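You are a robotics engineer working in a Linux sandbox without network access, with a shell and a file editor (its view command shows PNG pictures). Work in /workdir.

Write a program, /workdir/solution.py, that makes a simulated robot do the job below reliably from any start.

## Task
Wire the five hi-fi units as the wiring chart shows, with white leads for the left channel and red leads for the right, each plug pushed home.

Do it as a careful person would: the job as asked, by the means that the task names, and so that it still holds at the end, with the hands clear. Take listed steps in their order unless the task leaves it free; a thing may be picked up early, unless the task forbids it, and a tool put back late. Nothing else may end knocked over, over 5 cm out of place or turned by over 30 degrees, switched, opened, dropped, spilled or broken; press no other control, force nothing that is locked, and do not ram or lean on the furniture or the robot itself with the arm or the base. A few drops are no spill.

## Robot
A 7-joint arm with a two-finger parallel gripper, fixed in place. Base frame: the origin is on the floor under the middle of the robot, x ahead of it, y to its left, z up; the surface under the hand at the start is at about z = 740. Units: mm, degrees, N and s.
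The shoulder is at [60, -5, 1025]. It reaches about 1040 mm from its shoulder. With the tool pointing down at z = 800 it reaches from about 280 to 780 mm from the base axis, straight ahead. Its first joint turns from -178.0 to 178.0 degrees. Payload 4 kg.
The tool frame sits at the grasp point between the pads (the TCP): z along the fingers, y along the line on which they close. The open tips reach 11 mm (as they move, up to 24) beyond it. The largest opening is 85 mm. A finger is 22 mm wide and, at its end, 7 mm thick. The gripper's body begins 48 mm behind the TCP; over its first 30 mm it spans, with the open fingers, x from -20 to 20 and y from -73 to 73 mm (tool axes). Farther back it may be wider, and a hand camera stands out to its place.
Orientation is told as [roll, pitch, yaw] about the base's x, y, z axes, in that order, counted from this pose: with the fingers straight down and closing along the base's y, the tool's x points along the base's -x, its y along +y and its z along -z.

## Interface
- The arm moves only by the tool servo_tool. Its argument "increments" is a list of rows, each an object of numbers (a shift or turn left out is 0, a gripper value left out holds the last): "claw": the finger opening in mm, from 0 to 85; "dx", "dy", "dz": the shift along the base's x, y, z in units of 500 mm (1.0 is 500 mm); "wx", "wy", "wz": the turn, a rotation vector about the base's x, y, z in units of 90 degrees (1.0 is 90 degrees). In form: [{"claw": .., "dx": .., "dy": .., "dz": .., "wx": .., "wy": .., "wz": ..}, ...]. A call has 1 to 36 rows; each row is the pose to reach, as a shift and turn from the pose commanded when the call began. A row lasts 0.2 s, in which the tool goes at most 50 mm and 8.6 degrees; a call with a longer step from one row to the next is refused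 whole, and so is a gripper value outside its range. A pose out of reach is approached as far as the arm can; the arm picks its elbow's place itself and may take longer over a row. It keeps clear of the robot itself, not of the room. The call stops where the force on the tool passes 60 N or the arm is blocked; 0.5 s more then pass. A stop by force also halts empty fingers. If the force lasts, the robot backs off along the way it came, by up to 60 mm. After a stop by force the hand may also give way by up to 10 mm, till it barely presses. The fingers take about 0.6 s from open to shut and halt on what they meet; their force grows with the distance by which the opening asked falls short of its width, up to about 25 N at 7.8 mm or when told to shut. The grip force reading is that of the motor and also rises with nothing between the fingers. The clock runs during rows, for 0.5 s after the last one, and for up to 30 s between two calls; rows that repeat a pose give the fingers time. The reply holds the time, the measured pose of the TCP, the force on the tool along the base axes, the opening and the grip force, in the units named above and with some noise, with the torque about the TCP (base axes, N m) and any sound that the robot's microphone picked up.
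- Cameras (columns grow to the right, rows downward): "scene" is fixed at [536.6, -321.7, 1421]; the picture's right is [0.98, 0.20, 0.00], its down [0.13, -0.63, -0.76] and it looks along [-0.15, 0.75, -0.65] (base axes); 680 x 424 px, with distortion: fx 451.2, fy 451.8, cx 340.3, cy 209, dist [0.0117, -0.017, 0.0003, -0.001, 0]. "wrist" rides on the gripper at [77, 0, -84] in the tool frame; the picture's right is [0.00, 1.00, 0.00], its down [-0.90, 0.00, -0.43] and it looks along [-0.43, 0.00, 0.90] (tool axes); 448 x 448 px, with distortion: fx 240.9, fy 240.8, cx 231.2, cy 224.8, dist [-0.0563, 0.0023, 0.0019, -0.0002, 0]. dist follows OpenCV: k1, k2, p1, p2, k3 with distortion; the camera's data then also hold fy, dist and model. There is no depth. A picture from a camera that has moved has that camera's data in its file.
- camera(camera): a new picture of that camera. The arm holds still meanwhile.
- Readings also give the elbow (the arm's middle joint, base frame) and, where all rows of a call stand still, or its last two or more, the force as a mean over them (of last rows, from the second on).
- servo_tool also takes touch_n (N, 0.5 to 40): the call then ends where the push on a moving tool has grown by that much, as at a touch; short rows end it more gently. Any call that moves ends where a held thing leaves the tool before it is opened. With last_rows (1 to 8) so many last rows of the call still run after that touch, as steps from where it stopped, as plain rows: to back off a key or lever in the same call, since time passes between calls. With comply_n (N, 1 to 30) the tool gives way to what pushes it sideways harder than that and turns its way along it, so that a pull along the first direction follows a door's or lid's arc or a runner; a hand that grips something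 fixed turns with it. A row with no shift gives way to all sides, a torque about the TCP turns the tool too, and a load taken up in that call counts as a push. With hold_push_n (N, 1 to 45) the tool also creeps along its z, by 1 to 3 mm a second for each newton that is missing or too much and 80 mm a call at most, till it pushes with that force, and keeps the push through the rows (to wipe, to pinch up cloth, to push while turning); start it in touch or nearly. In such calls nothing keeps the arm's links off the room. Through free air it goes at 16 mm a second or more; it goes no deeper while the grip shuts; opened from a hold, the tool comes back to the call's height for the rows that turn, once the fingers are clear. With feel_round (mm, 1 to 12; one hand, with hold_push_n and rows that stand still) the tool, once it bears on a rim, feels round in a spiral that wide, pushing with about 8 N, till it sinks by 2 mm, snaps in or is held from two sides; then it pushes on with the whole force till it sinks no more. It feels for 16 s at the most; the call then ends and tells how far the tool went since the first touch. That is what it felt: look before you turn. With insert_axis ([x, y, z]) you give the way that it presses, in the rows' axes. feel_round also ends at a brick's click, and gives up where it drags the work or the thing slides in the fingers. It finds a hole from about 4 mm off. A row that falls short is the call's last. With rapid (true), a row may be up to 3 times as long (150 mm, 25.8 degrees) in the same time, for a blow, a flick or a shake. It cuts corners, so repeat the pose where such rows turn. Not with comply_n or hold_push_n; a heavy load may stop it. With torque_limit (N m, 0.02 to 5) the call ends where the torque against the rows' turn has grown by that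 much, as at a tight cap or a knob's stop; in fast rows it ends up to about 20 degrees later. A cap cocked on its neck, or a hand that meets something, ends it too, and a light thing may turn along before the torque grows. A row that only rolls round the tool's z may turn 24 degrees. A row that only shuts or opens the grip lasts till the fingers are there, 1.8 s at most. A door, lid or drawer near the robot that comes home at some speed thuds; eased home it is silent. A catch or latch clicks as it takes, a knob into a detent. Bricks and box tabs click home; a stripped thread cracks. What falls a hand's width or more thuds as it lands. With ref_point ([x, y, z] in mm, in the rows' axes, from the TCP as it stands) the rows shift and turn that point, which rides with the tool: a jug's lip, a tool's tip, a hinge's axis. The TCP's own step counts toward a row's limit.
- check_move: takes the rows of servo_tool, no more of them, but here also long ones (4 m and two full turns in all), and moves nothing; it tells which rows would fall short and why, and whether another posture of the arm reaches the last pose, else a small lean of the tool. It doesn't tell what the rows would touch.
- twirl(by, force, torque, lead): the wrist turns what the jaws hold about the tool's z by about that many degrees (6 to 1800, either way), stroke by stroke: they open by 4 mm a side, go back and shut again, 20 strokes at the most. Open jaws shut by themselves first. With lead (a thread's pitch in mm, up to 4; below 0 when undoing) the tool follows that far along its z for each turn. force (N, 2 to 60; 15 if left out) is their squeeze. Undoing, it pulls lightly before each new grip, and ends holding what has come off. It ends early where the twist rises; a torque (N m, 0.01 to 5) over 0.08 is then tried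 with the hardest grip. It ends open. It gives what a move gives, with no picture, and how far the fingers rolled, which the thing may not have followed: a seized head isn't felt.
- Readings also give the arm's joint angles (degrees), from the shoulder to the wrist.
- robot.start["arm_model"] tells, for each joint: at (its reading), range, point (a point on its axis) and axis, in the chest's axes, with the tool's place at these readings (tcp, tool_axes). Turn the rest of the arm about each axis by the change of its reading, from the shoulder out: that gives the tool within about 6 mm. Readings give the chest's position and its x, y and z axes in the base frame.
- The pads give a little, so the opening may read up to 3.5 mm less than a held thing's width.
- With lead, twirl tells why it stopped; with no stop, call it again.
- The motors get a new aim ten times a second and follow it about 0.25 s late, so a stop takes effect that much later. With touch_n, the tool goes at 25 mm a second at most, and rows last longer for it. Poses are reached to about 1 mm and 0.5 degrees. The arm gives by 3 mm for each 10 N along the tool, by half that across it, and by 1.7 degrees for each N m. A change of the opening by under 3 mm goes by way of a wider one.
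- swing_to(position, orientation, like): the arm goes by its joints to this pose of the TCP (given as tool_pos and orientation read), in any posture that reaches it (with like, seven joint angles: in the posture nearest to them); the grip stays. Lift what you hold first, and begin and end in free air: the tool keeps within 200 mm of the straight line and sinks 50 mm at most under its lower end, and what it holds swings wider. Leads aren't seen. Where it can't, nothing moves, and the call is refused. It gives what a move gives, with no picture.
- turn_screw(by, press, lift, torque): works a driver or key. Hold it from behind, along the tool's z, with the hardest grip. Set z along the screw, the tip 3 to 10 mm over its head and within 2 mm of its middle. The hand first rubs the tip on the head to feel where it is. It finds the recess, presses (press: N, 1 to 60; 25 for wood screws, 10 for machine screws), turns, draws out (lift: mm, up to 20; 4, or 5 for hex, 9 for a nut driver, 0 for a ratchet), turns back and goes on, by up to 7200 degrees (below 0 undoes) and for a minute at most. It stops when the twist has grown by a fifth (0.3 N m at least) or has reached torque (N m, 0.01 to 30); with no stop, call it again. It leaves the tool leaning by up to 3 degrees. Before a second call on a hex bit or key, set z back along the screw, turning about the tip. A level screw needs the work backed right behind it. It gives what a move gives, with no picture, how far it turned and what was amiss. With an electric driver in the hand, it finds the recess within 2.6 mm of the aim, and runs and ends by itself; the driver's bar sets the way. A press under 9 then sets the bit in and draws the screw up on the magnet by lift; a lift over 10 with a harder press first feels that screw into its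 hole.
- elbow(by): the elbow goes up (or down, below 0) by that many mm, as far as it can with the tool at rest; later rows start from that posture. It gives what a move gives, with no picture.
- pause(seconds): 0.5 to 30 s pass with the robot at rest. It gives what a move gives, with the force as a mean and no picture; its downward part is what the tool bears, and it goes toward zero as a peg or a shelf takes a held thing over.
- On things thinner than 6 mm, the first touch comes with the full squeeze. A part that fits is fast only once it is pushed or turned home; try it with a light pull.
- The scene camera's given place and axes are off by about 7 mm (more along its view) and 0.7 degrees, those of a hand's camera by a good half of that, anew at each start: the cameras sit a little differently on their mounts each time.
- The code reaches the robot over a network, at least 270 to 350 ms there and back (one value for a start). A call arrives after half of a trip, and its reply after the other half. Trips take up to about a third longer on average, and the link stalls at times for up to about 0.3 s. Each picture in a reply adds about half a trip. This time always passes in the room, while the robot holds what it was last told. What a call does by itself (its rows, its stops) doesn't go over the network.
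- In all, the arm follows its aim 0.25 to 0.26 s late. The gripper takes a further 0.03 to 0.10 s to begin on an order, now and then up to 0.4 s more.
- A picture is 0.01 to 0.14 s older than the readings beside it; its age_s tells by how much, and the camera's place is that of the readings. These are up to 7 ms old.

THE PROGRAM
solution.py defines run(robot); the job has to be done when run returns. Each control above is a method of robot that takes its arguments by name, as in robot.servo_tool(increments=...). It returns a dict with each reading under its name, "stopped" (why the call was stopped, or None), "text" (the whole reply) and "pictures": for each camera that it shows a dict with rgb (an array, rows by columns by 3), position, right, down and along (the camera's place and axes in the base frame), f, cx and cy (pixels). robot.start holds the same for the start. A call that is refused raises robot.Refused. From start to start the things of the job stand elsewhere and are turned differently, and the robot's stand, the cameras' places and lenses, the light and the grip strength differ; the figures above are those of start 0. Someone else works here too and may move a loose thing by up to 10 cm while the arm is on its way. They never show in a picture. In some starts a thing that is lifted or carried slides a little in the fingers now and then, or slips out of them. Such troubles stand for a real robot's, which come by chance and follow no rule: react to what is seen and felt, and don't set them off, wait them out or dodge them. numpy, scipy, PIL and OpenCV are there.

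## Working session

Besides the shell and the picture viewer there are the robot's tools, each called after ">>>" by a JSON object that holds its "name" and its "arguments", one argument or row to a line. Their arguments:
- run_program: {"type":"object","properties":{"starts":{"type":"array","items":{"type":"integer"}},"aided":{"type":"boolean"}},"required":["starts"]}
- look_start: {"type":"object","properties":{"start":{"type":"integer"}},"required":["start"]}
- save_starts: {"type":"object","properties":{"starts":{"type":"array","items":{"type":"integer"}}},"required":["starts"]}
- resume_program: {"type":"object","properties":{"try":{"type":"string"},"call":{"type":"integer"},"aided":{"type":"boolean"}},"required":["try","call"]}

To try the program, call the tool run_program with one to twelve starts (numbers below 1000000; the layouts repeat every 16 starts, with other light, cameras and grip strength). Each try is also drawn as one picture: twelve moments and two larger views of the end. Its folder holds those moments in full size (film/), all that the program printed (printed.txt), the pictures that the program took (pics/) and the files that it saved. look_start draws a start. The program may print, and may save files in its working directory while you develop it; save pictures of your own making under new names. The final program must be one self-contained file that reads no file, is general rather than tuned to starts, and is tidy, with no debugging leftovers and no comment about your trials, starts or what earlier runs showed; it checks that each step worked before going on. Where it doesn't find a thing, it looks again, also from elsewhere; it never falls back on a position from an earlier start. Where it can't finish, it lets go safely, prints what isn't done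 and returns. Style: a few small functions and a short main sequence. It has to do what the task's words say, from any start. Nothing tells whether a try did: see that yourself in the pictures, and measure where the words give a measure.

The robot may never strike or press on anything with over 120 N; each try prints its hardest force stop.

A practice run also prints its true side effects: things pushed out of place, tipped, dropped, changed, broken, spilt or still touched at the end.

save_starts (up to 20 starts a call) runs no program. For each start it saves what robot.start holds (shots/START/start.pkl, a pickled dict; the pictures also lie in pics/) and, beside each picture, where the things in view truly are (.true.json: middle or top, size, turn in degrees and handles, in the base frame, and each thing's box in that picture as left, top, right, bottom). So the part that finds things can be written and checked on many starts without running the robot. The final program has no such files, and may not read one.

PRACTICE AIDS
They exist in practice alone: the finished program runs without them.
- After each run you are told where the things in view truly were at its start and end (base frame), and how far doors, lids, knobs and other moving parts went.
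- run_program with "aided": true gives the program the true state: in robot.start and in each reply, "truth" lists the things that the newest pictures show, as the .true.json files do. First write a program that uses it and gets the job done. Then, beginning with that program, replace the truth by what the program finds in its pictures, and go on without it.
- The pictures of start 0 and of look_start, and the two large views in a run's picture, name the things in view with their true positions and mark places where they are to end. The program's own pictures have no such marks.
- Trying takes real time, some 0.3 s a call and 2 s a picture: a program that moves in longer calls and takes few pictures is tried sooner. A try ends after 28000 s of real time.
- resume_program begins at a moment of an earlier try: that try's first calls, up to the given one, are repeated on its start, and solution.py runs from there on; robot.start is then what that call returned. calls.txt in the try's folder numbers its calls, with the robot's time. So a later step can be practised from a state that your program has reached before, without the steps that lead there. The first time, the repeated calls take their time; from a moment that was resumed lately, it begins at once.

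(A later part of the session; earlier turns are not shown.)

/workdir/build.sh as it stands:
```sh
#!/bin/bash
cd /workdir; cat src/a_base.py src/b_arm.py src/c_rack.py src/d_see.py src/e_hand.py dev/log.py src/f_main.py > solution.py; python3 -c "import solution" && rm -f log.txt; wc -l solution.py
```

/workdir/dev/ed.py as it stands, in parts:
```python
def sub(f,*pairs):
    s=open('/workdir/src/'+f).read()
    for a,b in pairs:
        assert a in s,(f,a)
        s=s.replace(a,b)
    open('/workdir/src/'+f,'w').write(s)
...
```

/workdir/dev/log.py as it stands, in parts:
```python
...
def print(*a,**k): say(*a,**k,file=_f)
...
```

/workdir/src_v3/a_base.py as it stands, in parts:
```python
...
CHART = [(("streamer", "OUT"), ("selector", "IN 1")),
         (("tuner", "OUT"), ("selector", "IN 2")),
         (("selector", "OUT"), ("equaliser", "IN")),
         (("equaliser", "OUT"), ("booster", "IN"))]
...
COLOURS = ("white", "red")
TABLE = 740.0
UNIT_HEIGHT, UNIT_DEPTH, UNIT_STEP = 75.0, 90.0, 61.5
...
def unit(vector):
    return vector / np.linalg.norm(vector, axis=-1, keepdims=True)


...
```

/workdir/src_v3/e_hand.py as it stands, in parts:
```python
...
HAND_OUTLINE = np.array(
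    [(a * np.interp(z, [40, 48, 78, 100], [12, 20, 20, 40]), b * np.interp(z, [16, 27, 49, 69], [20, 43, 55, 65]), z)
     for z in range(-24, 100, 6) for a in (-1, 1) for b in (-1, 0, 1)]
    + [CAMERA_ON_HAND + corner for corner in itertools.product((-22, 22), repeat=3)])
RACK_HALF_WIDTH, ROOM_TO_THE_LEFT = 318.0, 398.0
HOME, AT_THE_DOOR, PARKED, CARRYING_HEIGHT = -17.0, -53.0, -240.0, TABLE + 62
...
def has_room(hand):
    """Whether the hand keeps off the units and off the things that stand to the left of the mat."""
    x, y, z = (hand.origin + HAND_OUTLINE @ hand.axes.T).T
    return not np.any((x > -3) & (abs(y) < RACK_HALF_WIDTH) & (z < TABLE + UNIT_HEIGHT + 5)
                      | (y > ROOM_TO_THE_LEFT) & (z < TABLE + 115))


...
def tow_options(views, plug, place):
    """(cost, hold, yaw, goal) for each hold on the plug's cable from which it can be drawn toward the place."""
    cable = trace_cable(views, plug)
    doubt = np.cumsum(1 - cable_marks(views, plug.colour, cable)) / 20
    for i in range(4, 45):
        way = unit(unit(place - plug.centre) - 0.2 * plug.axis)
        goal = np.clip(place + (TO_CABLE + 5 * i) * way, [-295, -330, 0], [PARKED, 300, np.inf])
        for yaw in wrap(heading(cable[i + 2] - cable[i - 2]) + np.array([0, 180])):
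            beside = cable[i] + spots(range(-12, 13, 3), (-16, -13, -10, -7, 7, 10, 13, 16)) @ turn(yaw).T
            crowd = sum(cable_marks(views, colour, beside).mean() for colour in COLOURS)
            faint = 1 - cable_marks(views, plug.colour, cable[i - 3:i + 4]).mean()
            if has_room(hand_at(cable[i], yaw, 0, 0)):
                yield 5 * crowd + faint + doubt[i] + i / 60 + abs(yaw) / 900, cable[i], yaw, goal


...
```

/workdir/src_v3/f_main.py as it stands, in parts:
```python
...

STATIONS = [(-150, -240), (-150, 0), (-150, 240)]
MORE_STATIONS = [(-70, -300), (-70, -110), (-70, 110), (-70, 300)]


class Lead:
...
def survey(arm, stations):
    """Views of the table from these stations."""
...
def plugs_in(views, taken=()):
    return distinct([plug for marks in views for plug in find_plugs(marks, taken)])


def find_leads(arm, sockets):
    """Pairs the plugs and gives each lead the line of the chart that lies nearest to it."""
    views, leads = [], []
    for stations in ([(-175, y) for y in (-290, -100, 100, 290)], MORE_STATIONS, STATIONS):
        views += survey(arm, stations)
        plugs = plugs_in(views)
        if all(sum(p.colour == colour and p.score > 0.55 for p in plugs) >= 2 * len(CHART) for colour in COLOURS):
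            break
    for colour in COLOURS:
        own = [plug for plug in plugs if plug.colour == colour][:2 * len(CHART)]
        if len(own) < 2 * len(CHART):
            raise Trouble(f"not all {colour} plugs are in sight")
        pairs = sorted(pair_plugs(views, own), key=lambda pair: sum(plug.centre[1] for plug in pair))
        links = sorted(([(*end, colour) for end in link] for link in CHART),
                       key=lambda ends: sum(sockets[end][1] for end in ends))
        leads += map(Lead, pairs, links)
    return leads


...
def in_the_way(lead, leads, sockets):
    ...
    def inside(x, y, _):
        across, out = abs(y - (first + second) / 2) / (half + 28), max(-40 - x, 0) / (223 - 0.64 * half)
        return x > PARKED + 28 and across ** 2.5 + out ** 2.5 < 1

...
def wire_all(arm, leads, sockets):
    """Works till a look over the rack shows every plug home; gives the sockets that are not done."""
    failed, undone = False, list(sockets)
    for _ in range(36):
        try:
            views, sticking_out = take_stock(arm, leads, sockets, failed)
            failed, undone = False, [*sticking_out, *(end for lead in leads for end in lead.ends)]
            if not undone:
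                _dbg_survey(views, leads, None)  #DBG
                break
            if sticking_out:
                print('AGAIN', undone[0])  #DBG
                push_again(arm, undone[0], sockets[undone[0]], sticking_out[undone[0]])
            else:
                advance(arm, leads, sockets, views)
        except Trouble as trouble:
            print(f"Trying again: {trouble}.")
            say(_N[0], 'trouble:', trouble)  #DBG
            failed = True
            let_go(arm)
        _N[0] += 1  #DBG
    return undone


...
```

View /workdir/pics/m.png

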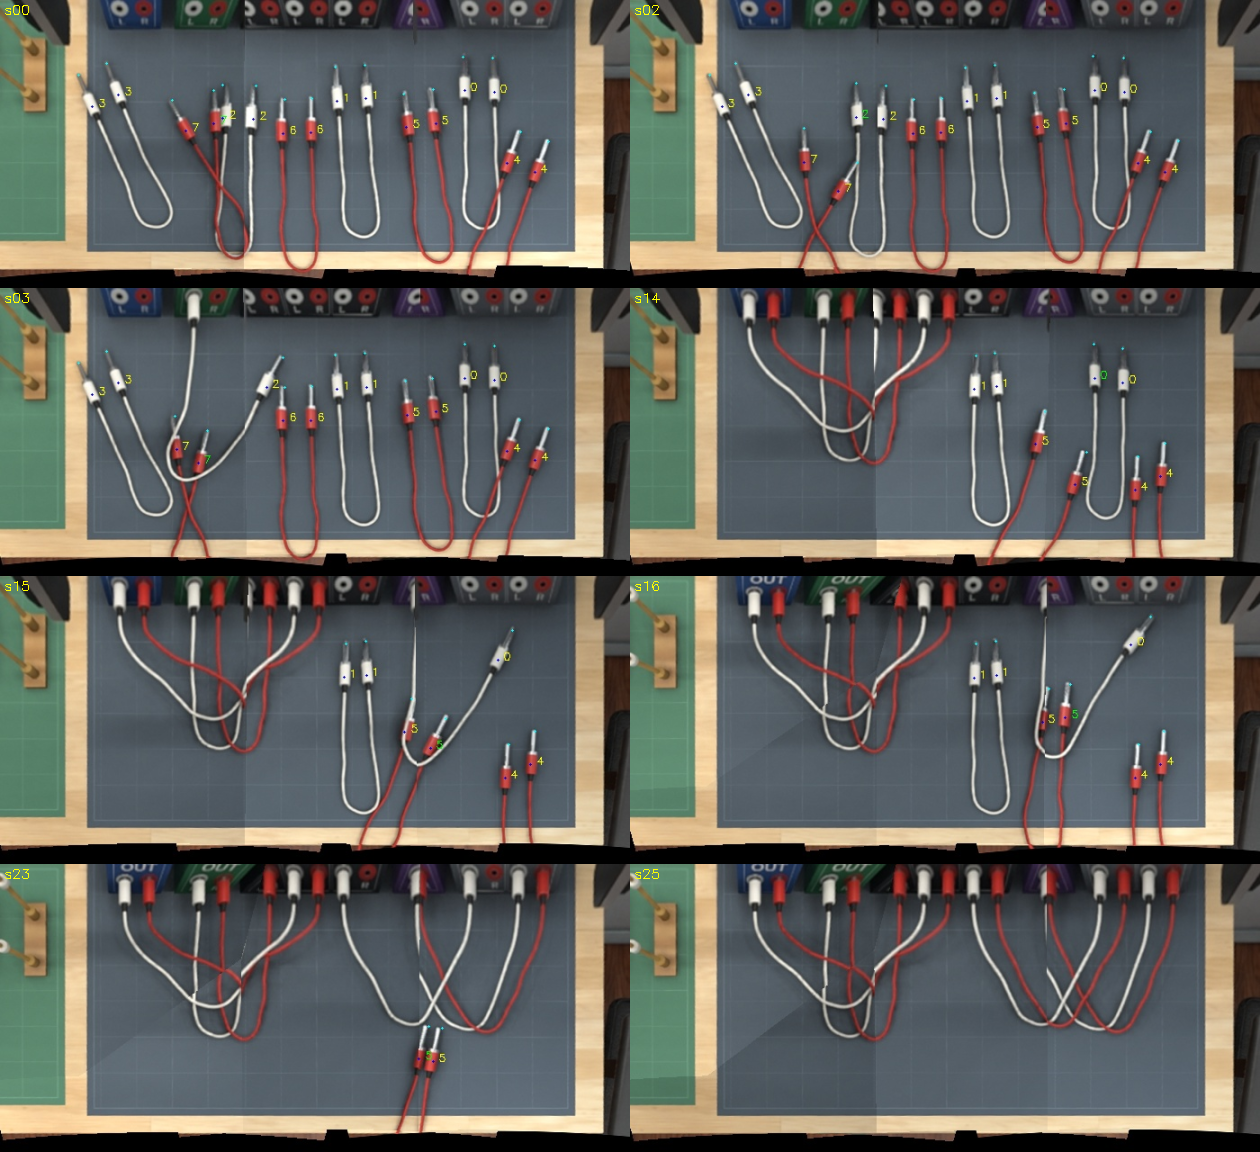

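View /workdir/pics/m2.png

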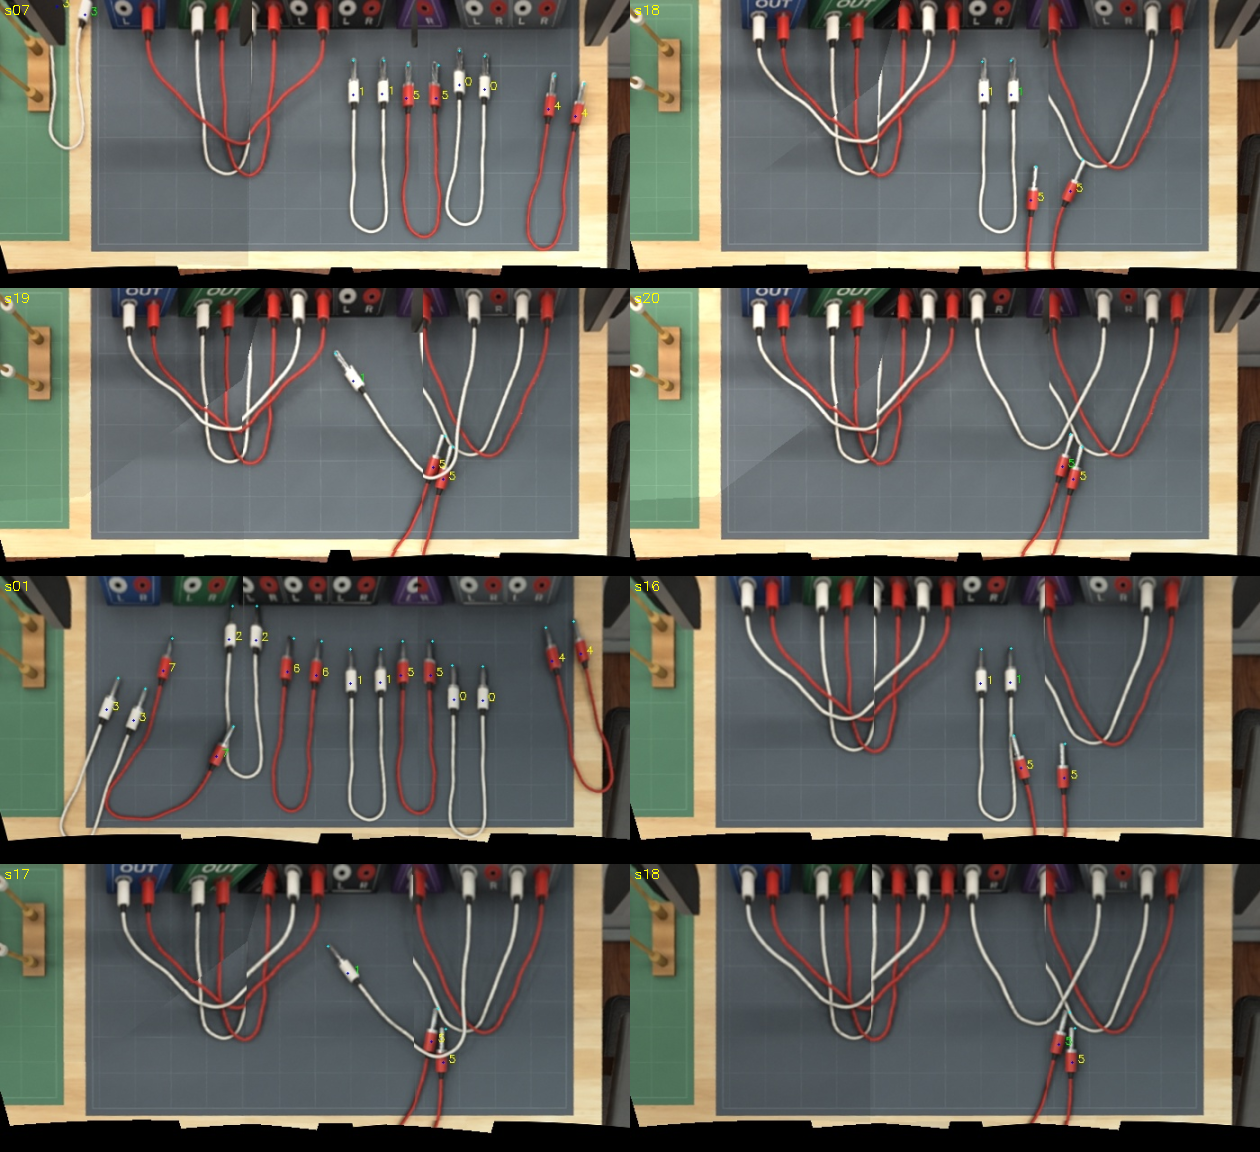

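```bash
cd /workdir && grep -h "seats" runs/018_start*/log.txt | tr -d '[],' | tr ' ' '\n' | grep -v seats | sort -n | uniq -c | tr '\n' ' '; python3 - <<'E'
import sys; sys.path.insert(0,'dev')
from ed import *
sub('e_hand.py',
("RACK_HALF_WIDTH, ROOM_TO_THE_LEFT = 318.0, 398.0","RACK_HALF_WIDTH = 318.0"),
("""    x, y, z = (hand.origin + HAND_OUTLINE @ hand.axes.T).T
    return not np.any((x > -3) & (abs(y) < RACK_HALF_WIDTH) & (z < TABLE + UNIT_HEIGHT + 5)
                      | (y > ROOM_TO_THE_LEFT) & (z < TABLE + 115))""",
"""    x, y, z = (hand.origin + HAND_OUTLINE @ hand.axes.T).T
    return not np.any((x > -3) & (abs(y) < RACK_HALF_WIDTH) & (z < TABLE + UNIT_HEIGHT + 5)
                      | (y > np.interp(x, [-170, -140], [445, 398])) & (z < TABLE + 115))"""),
("""    for i in range(4, 45):
        way = unit(unit(place - plug.centre) - 0.2 * plug.axis)
""","""    way = unit(place - plug.centre - 35 * plug.axis)
    for i in range(4, 45):
"""),
)
sub('f_main.py',
("""        return x > PARKED + 28 and across ** 2.5 + out ** 2.5 < 1""","""        return x > PARKED + (90 if lead.wired else 28) and across ** 2.5 + out ** 2.5 < 1"""),
("""    views, leads = [], []
    for stations in ([(-175, y) for y in (-290, -100, 100, 290)], MORE_STATIONS, STATIONS):
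        views += survey(arm, stations)
        plugs = plugs_in(views)
        if all(sum(p.colour == colour and p.score > 0.55 for p in plugs) >= 2 * len(CHART) for colour in COLOURS):
            break
""","""    views, counts, leads = [], {0}, []
    for stations in (FIRST_STATIONS, MORE_STATIONS, FIRST_STATIONS, MORE_STATIONS):
        views = (views if max(counts) <= 2 * len(CHART) else []) + survey(arm, stations)
        plugs = plugs_in(views)
        counts = {sum(p.colour == colour and p.score > 0.55 for p in plugs) for colour in COLOURS}
        print('   found', counts, [round(float(p.score), 2) for p in plugs])  #DBG
        if counts == {2 * len(CHART)}:
            break
"""),
('''    """Pairs the plugs and gives each lead the line of the chart that lies nearest to it."""''',
'''    """Pairs the plugs and gives each lead the line of the chart that lies nearest to it. It looks on while plugs
    are missing, and afresh if there are too many, for then a lead was moved between two pictures."""'''),
("STATIONS = [(-150, -240), (-150, 0), (-150, 240)]","FIRST_STATIONS = [(-175, -290), (-175, -100), (-175, 100), (-175, 290)]\nSTATIONS = [(-150, -240), (-150, 0), (-150, 240)]"),
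("for _ in range(36):","for moves_left in range(MOST_MOVES, -1, -1):"),
("            if not undone:\n","            if not undone or not moves_left:\n"),
("MORE_STATIONS = [(-70, -300), (-70, -110), (-70, 110), (-70, 300)]","MORE_STATIONS = [(-70, -300), (-70, -110), (-70, 110), (-70, 300)]\nMOST_MOVES = 60\nMOST_MOVES = 36  #DBG"),
)
E
./build.sh
```

```text
      5 -19.0      80 -18.5     286 -18.0     275 -17.5      46 -17.0       1 -16.5     289  1061 solution.py
```

>>> {"name": "run_program", "arguments": {
  "starts": [32,33,36,37,38,40,43,46]
}}

```text
start 32: the program ran to its end; ended at 889 s after 461 calls; force stops 0; side effects: none; picture: runs/019_start32/film.png
truly, at the start (base frame, mm): white jack lead middle [288.0, 383.0, 743.0]; white jack plug middle [354.0, 488.0, 747.0], turned 139.0 degrees; white jack plug middle [384.0, 462.0, 747.0], turned 139.0 degrees; red jack lead middle [342.0, 338.0, 743.0]; red jack plug middle [413.0, 440.0, 747.0], turned 137.0 degrees; red jack plug middle [442.0, 412.0, 747.0], turned 135.0 degrees; white jack lead middle [171.0, 574.0, 743.0]; white jack plug middle [257.0, 664.0, 747.0], turned 127.0 degrees; white jack plug middle [281.0, 632.0, 747.0], turned 127.0 degrees; red jack lead middle [224.0, 463.0, 743.0]; red jack plug middle [298.0, 562.0, 747.0], turned 134.0 degrees; red jack plug middle [326.0, 533.0, 747.0], turned 134.0 degrees; white jack lead middle [357.0, 255.0, 743.0]; white jack plug middle [436.0, 348.0, 747.0], turned 134.0 degrees; white jack plug middle [461.0, 322.0, 747.0], turned 127.0 degrees; red jack lead middle [495.0, 236.0, 743.0]
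truly, at the end (base frame, mm): white jack lead middle [331.0, 468.0, 757.0]; white jack plug middle [381.0, 588.0, 774.0], turned 135.0 degrees; white jack plug middle [445.0, 523.0, 774.0], turned 135.0 degrees; red jack lead middle [350.0, 448.0, 757.0]; red jack plug middle [402.0, 567.0, 774.0], turned 135.0 degrees; red jack plug middle [466.0, 502.0, 774.0], turned 134.0 degrees; white jack lead middle [330.0, 494.0, 765.0]; white jack plug middle [316.0, 653.0, 774.0], turned 135.0 degrees; white jack plug middle [488.0, 481.0, 774.0], turned 135.0 degrees; red jack lead middle [350.0, 474.0, 762.0]; red jack plug middle [337.0, 631.0, 774.0], turned 135.0 degrees; red jack plug middle [509.0, 460.0, 774.0], turned 134.0 degrees; white jack lead middle [515.0, 294.0, 760.0]; white jack plug middle [530.0, 438.0, 774.0], turned 135.0 degrees; white jack plug middle [660.0, 309.0, 774.0], turned 135.0 degrees; red jack lead middle [536.0, 274.0, 757.0]
left [] moves 20

start 33: the program ran to its end; ended at 914 s after 456 calls; force stops 0; side effects: none; picture: runs/019_start33/film.png
truly, at the start (base frame, mm): white jack lead middle [340.0, 245.0, 743.0]; white jack plug middle [424.0, 337.0, 747.0], turned 128.0 degrees; white jack plug middle [449.0, 306.0, 747.0], turned 128.0 degrees; red jack lead middle [430.0, 208.0, 743.0]; red jack plug middle [504.0, 308.0, 747.0], turned 134.0 degrees; red jack plug middle [532.0, 279.0, 747.0], turned 134.0 degrees; white jack lead middle [186.0, 297.0, 743.0]; white jack plug middle [265.0, 394.0, 747.0], turned 131.0 degrees; white jack plug middle [292.0, 364.0, 747.0], turned 131.0 degrees; red jack lead middle [307.0, 349.0, 743.0]; red jack plug middle [373.0, 457.0, 747.0],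 turned 124.0 degrees; red jack plug middle [395.0, 423.0, 747.0], turned 124.0 degrees; white jack lead middle [514.0, 149.0, 744.0]; white jack plug middle [578.0, 263.0, 747.0], turned 143.0 degrees; white jack plug middle [602.0, 227.0, 747.0], turned 144.0 degrees; red jack lead middle [540.0, 102.0, 744.0]
truly, at the end (base frame, mm): white jack lead middle [398.0, 330.0, 756.0]; white jack plug middle [451.0, 447.0, 774.0], turned 135.0 degrees; white jack plug middle [516.0, 382.0, 774.0], turned 134.0 degrees; red jack lead middle [420.0, 308.0, 756.0]; red jack plug middle [473.0, 425.0, 774.0], turned 135.0 degrees; red jack plug middle [537.0, 361.0, 774.0], turned 134.0 degrees; white jack lead middle [401.0, 353.0, 763.0]; white jack plug middle [387.0, 511.0, 774.0], turned 135.0 degrees; white jack plug middle [559.0, 339.0, 774.0], turned 135.0 degrees; red jack lead middle [430.0, 327.0, 762.0]; red jack plug middle [408.0, 490.0, 774.0], turned 135.0 degrees; red jack plug middle [580.0, 318.0, 774.0], turned 134.0 degrees; white jack lead middle [586.0, 153.0, 758.0]; white jack plug middle [601.0, 297.0, 774.0], turned 135.0 degrees; white jack plug middle [730.0, 168.0, 774.0], turned 134.0 degrees; red jack lead middle [604.0, 135.0, 759.0]
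left [] moves 20

start 36: the program ran to its end; ended at 942 s after 488 calls; force stops 0; side effects: none; picture: runs/019_start36/film.png
truly, at the start (base frame, mm): white jack lead middle [281.0, 297.0, 743.0]; white jack plug middle [347.0, 403.0, 747.0], turned 139.0 degrees; white jack plug middle [377.0, 377.0, 747.0], turned 139.0 degrees; red jack lead middle [367.0, 271.0, 743.0]; red jack plug middle [436.0, 374.0, 747.0], turned 137.0 degrees; red jack plug middle [466.0, 346.0, 747.0], turned 137.0 degrees; white jack lead middle [96.0, 425.0, 743.0]; white jack plug middle [208.0, 478.0, 747.0], turned 106.0 degrees; white jack plug middle [219.0, 439.0, 747.0], turned 106.0 degrees; red jack lead middle [233.0, 413.0, 743.0]; red jack plug middle [293.0, 524.0, 747.0], turned 133.0 degrees; red jack plug middle [321.0, 495.0, 747.0], turned 133.0 degrees; white jack lead middle [402.0, 205.0, 743.0]; white jack plug middle [475.0, 306.0, 747.0], turned 135.0 degrees; white jack plug middle [503.0, 277.0, 747.0], turned 135.0 degrees; red jack lead middle [473.0, 195.0, 743.0]
truly, at the end (base frame, mm): white jack lead middle [329.0, 399.0, 757.0]; white jack plug middle [381.0, 517.0, 774.0], turned 135.0 degrees; white jack plug middle [445.0, 453.0, 774.0], turned 135.0 degrees; red jack lead middle [349.0, 379.0, 757.0]; red jack plug middle [402.0, 496.0, 774.0], turned 135.0 degrees; red jack plug middle [466.0, 431.0, 774.0], turned 134.0 degrees; white jack lead middle [329.0, 424.0, 763.0]; white jack plug middle [316.0, 582.0, 774.0], turned 135.0 degrees; white jack plug middle [488.0, 410.0, 774.0], turned 135.0 degrees; red jack lead middle [358.0, 397.0, 763.0]; red jack plug middle [337.0, 561.0, 774.0], turned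 135.0 degrees; red jack plug middle [509.0, 389.0, 774.0], turned 134.0 degrees; white jack lead middle [515.0, 224.0, 760.0]; white jack plug middle [530.0, 368.0, 774.0], turned 135.0 degrees; white jack plug middle [660.0, 238.0, 774.0], turned 135.0 degrees; red jack lead middle [536.0, 203.0, 757.0]
left [] moves 20

start 37: the program ran to its end; ended at 942 s after 477 calls; force stops 0; side effects: none; picture: runs/019_start37/film.png
truly, at the start (base frame, mm): white jack lead middle [354.0, -57.0, 743.0]; white jack plug middle [478.0, -58.0, 747.0], turned 81.0 degrees; white jack plug middle [472.0, -97.0, 747.0], turned 81.0 degrees; red jack lead middle [432.0, -134.0, 743.0]; red jack plug middle [556.0, -140.0, 747.0], turned 77.0 degrees; red jack plug middle [548.0, -180.0, 747.0], turned 78.0 degrees; white jack lead middle [431.0, 154.0, 743.0]; white jack plug middle [551.0, 122.0, 747.0], turned 66.0 degrees; white jack plug middle [535.0, 85.0, 747.0], turned 66.0 degrees; red jack lead middle [343.0, 33.0, 743.0]; red jack plug middle [468.0, 28.0, 747.0], turned 78.0 degrees; red jack plug middle [459.0, -12.0, 747.0], turned 78.0 degrees; white jack lead middle [330.0, -237.0, 743.0]; white jack plug middle [453.0, -218.0, 747.0], turned 90.0 degrees; white jack plug middle [453.0, -258.0, 747.0], turned 90.0 degrees; red jack lead middle [422.0, -276.0, 746.0]
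truly, at the end (base frame, mm): white jack lead middle [465.0, -54.0, 757.0]; white jack plug middle [585.0, -3.0, 774.0], turned 90.0 degrees; white jack plug middle [585.0, -95.0, 774.0], turned 90.0 degrees; red jack lead middle [465.0, -80.0, 757.0]; red jack plug middle [585.0, -33.0, 774.0], turned 90.0 degrees; red jack plug middle [585.0, -125.0, 774.0], turned 89.0 degrees; white jack lead middle [483.0, -34.0, 763.0]; white jack plug middle [585.0, 88.0, 774.0], turned 90.0 degrees; white jack plug middle [585.0, -155.0, 774.0], turned 90.0 degrees; red jack lead middle [483.0, -62.0, 763.0]; red jack plug middle [585.0, 58.0, 774.0], turned 91.0 degrees; red jack plug middle [585.0, -185.0, 774.0], turned 90.0 degrees; white jack lead middle [472.0, -306.0, 758.0]; white jack plug middle [585.0, -215.0, 774.0], turned 90.0 degrees; white jack plug middle [585.0, -398.0, 774.0], turned 89.0 degrees; red jack lead middle [472.0, -336.0, 763.0]
left [] moves 20

start 38: the program ran to its end; ended at 1307 s after 744 calls; force stops 0; side effects: none; picture: runs/019_start38/film.png
truly, at the start (base frame, mm): white jack lead middle [392.0, -130.0, 743.0]; white jack plug middle [515.0, -117.0, 747.0], turned 87.0 degrees; white jack plug middle [513.0, -158.0, 747.0], turned 87.0 degrees; red jack lead middle [382.0, -210.0, 743.0]; red jack plug middle [505.0, -190.0, 747.0], turned 90.0 degrees; red jack plug middle [505.0, -230.0, 747.0], turned 90.0 degrees; white jack lead middle [332.0, -23.0, 745.0]; white jack plug middle [429.0, 61.0, 747.0], turned 127.0 degrees; white jack plug middle [444.0, 18.0, 747.0], turned 123.0 degrees; red jack lead middle [415.0, 11.0, 743.0]; red jack plug middle [539.0, 15.0, 747.0], turned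 82.0 degrees; red jack plug middle [534.0, -25.0, 747.0], turned 83.0 degrees; white jack lead middle [342.0, -289.0, 743.0]; white jack plug middle [465.0, -277.0, 747.0], turned 86.0 degrees; white jack plug middle [463.0, -317.0, 747.0], turned 86.0 degrees; red jack lead middle [393.0, -372.0, 743.0]
truly, at the end (base frame, mm): white jack lead middle [465.0, -104.0, 757.0]; white jack plug middle [585.0, -53.0, 774.0], turned 90.0 degrees; white jack plug middle [585.0, -145.0, 774.0], turned 90.0 degrees; red jack lead middle [465.0, -129.0, 758.0]; red jack plug middle [585.0, -84.0, 774.0], turned 90.0 degrees; red jack plug middle [585.0, -175.0, 774.0], turned 90.0 degrees; white jack lead middle [502.0, -84.0, 770.0]; white jack plug middle [585.0, -205.0, 774.0], turned -90.0 degrees; red jack lead middle [482.0, -114.0, 763.0]; red jack plug middle [585.0, 8.0, 774.0], turned 91.0 degrees; red jack plug middle [585.0, -235.0, 774.0], turned 90.0 degrees; white jack lead middle [472.0, -356.0, 758.0]; white jack plug middle [585.0, -265.0, 774.0], turned 90.0 degrees; white jack plug middle [585.0, -448.0, 774.0], turned 89.0 degrees; red jack lead middle [472.0, -386.0, 760.0]; red jack plug middle [585.0, -295.0, 774.0], turned 90.0 degrees
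20 trouble: the fingers came down on something
left [] moves 23

start 40: the program ran to its end; ended at 901 s after 511 calls; force stops 0; side effects: none; picture: runs/019_start40/film.png
truly, at the start (base frame, mm): white jack lead middle [409.0, -112.0, 743.0]; white jack plug middle [534.0, -109.0, 747.0], turned 82.0 degrees; white jack plug middle [528.0, -149.0, 747.0], turned 82.0 degrees; red jack lead middle [352.0, -226.0, 743.0]; red jack plug middle [473.0, -197.0, 747.0], turned 94.0 degrees; red jack plug middle [475.0, -237.0, 747.0], turned 94.0 degrees; white jack lead middle [314.0, 25.0, 743.0]; white jack plug middle [437.0, 44.0, 747.0], turned 89.0 degrees; white jack plug middle [437.0, 4.0, 747.0], turned 89.0 degrees; red jack lead middle [434.0, -17.0, 743.0]; red jack plug middle [550.0, 33.0, 747.0], turned 88.0 degrees; red jack plug middle [549.0, -8.0, 747.0], turned 88.0 degrees; white jack lead middle [380.0, -296.0, 743.0]; white jack plug middle [502.0, -271.0, 747.0], turned 92.0 degrees; white jack plug middle [504.0, -311.0, 747.0], turned 92.0 degrees; red jack lead middle [362.0, -373.0, 743.0]
truly, at the end (base frame, mm): white jack lead middle [471.0, -106.0, 773.0]; white jack plug middle [585.0, -54.0, 774.0], turned 90.0 degrees; white jack plug middle [585.0, -145.0, 774.0], turned 90.0 degrees; red jack lead middle [472.0, -120.0, 771.0]; red jack plug middle [585.0, -83.0, 774.0], turned 90.0 degrees; red jack plug middle [585.0, -175.0, 774.0], turned 89.0 degrees; white jack lead middle [484.0, -89.0, 758.0]; white jack plug middle [585.0, 38.0, 774.0], turned 90.0 degrees; white jack plug middle [585.0, -205.0, 774.0], turned 90.0 degrees; red jack lead middle [486.0, -121.0, 758.0]; red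 jack plug middle [585.0, 8.0, 774.0], turned 91.0 degrees; red jack plug middle [585.0, -235.0, 774.0], turned 89.0 degrees; white jack lead middle [473.0, -356.0, 757.0]; white jack plug middle [585.0, -265.0, 774.0], turned 89.0 degrees; white jack plug middle [585.0, -448.0, 774.0], turned 89.0 degrees; red jack lead middle [472.0, -388.0, 762.0]
left [] moves 18

start 43: the program ran to its end; ended at 932 s after 471 calls; force stops 0; side effects: none; picture: runs/019_start43/film.png
truly, at the start (base frame, mm): white jack lead middle [267.0, 361.0, 744.0]; white jack plug middle [344.0, 458.0, 747.0], turned 137.0 degrees; white jack plug middle [368.0, 431.0, 747.0], turned 133.0 degrees; red jack lead middle [365.0, 346.0, 743.0]; red jack plug middle [441.0, 445.0, 747.0], turned 133.0 degrees; red jack plug middle [468.0, 415.0, 747.0], turned 133.0 degrees; white jack lead middle [121.0, 542.0, 743.0]; white jack plug middle [220.0, 618.0, 747.0], turned 118.0 degrees; white jack plug middle [239.0, 582.0, 747.0], turned 118.0 degrees; red jack lead middle [249.0, 409.0, 744.0]; red jack plug middle [285.0, 527.0, 747.0], turned 153.0 degrees; red jack plug middle [322.0, 510.0, 747.0], turned 152.0 degrees; white jack lead middle [408.0, 257.0, 743.0]; white jack plug middle [469.0, 365.0, 747.0], turned 141.0 degrees; white jack plug middle [500.0, 340.0, 747.0], turned 141.0 degrees; red jack lead middle [463.0, 230.0, 743.0]
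truly, at the end (base frame, mm): white jack lead middle [328.0, 471.0, 757.0]; white jack plug middle [381.0, 588.0, 774.0], turned 135.0 degrees; white jack plug middle [445.0, 523.0, 774.0], turned 135.0 degrees; red jack lead middle [350.0, 449.0, 757.0]; red jack plug middle [402.0, 567.0, 774.0], turned 135.0 degrees; red jack plug middle [466.0, 502.0, 774.0], turned 135.0 degrees; white jack lead middle [330.0, 495.0, 763.0]; white jack plug middle [316.0, 653.0, 774.0], turned 134.0 degrees; white jack plug middle [488.0, 481.0, 774.0], turned 135.0 degrees; red jack lead middle [350.0, 473.0, 764.0]; red jack plug middle [337.0, 631.0, 774.0], turned 135.0 degrees; red jack plug middle [509.0, 460.0, 774.0], turned 134.0 degrees; white jack lead middle [515.0, 294.0, 758.0]; white jack plug middle [530.0, 438.0, 774.0], turned 135.0 degrees; white jack plug middle [660.0, 309.0, 774.0], turned 135.0 degrees; red jack lead middle [535.0, 274.0, 759.0]
left [] moves 21

start 46: the program ran to its end; ended at 1162 s after 673 calls; force stops 0; side effects: none; picture: runs/019_start46/film.png
truly, at the start (base frame, mm): white jack lead middle [345.0, -70.0, 743.0]; white jack plug middle [469.0, -58.0, 747.0], turned 87.0 degrees; white jack plug middle [466.0, -98.0, 747.0], turned 87.0 degrees; red jack lead middle [405.0, -149.0, 743.0]; red jack plug middle [530.0, -144.0, 747.0], turned 83.0 degrees; red jack plug middle [525.0, -184.0, 747.0], turned 83.0 degrees; white jack lead middle [426.0, 134.0, 743.0]; white jack plug middle [548.0, 159.0, 747.0], turned 93.0 degrees; white jack plug middle [549.0, 119.0, 747.0], turned 93.0 degrees; red jack lead middle [393.0, -8.0, 743.0]; red jack plug middle [514.0, 21.0, 747.0], turned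 94.0 degrees; red jack plug middle [517.0, -20.0, 747.0], turned 94.0 degrees; white jack lead middle [350.0, -223.0, 743.0]; white jack plug middle [474.0, -223.0, 747.0], turned 81.0 degrees; white jack plug middle [468.0, -263.0, 747.0], turned 81.0 degrees; red jack lead middle [411.0, -322.0, 743.0]
truly, at the end (base frame, mm): white jack lead middle [481.0, -25.0, 766.0]; white jack plug middle [585.0, -3.0, 774.0], turned 90.0 degrees; white jack plug middle [585.0, -95.0, 774.0], turned 90.0 degrees; red jack lead middle [464.0, -79.0, 758.0]; red jack plug middle [585.0, -33.0, 774.0], turned 90.0 degrees; red jack plug middle [585.0, -125.0, 774.0], turned 90.0 degrees; white jack lead middle [483.0, -29.0, 783.0]; white jack plug middle [585.0, 88.0, 774.0], turned 90.0 degrees; white jack plug middle [585.0, -155.0, 774.0], turned 90.0 degrees; red jack lead middle [482.0, -64.0, 766.0]; red jack plug middle [585.0, 58.0, 774.0], turned 91.0 degrees; red jack plug middle [585.0, -185.0, 774.0], turned 90.0 degrees; white jack lead middle [473.0, -306.0, 757.0]; white jack plug middle [585.0, -215.0, 774.0], turned 90.0 degrees; white jack plug middle [585.0, -398.0, 774.0], turned 89.0 degrees; red jack lead middle [472.0, -337.0, 761.0]
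17 trouble: the fingers came down on something
left [] moves 21
```

```bash
cd /workdir && ls && cat build.sh && cat dev/sum.sh && ls runs | tail -20 && wc -l src/*.py dev/log.py
```

```text
build.sh
dev
pics
runs
shots
solution.py
src
src_v1
src_v2
src_v3
start0
#!/bin/bash
cd /workdir; cat src/a_base.py src/b_arm.py src/c_rack.py src/d_see.py src/e_hand.py dev/log.py src/f_main.py > solution.py; python3 -c "import solution" && rm -f log.txt; wc -l solution.py
#!/bin/bash
# sum.sh run  : one line per move; plain parts left out
for r in "$@"; do echo; echo "== $r"; grep -E "^MOVE|^AGAIN|Trying|landing|touch |tow |pushed|slid|moved|REFUSED|swing_to|Not done|not finished" /workdir/runs/$r/log.txt | grep -v "servo_tool" | sed -E "s/#[0-9]+ swing_to.*/SWING/; s/touch ([-0-9.]+) .*/touch \1/; s/(slid \[[^]]*\]).*/\1/; s/\('([a-z]{3})[a-z]*', '([^']*)'[^)]*\)//" | cut -c1-100 | tr '\n' ' ' | sed 's/MOVE/\n/g' | sed -E "s/ +/ /g; s/\. / /g; s/\.\]/]/g; s/\[ /[/g; s/ \]/]/g; s/white/w/g; s/red/r/g; s/ t [0-9.]+//; s/ touch -?0\.[0-9]//; s/ landing \[-?0\.0[0-4]?, [^]]*\]//; s/ slid \[-?[01](\.[0-9])? -?0(\.[0-9])? -?[01](\.[0-9])?\]//; s/ pushed \[-1[5-8](\.[0-9])? -?0(\.[0-9])? -?[01](\.[0-9])?\] True/ OK/; s/\.0,/,/g; s/\.0\]/]/g; s/moved/>/g"; done; echo
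013_start9
014_start10
014_start2
014_start7
014_start9
015_start7
016_start7
017_start7
018_start10
018_start2
018_start3
018_start9
019_start32
019_start33
019_start36
019_start37
019_start38
019_start40
019_start43
019_start46
  130 src/a_base.py
   94 src/b_arm.py
  162 src/c_rack.py
  157 src/d_see.py
  251 src/e_hand.py
  226 src/f_main.py
   41 dev/log.py
 1061 total
```

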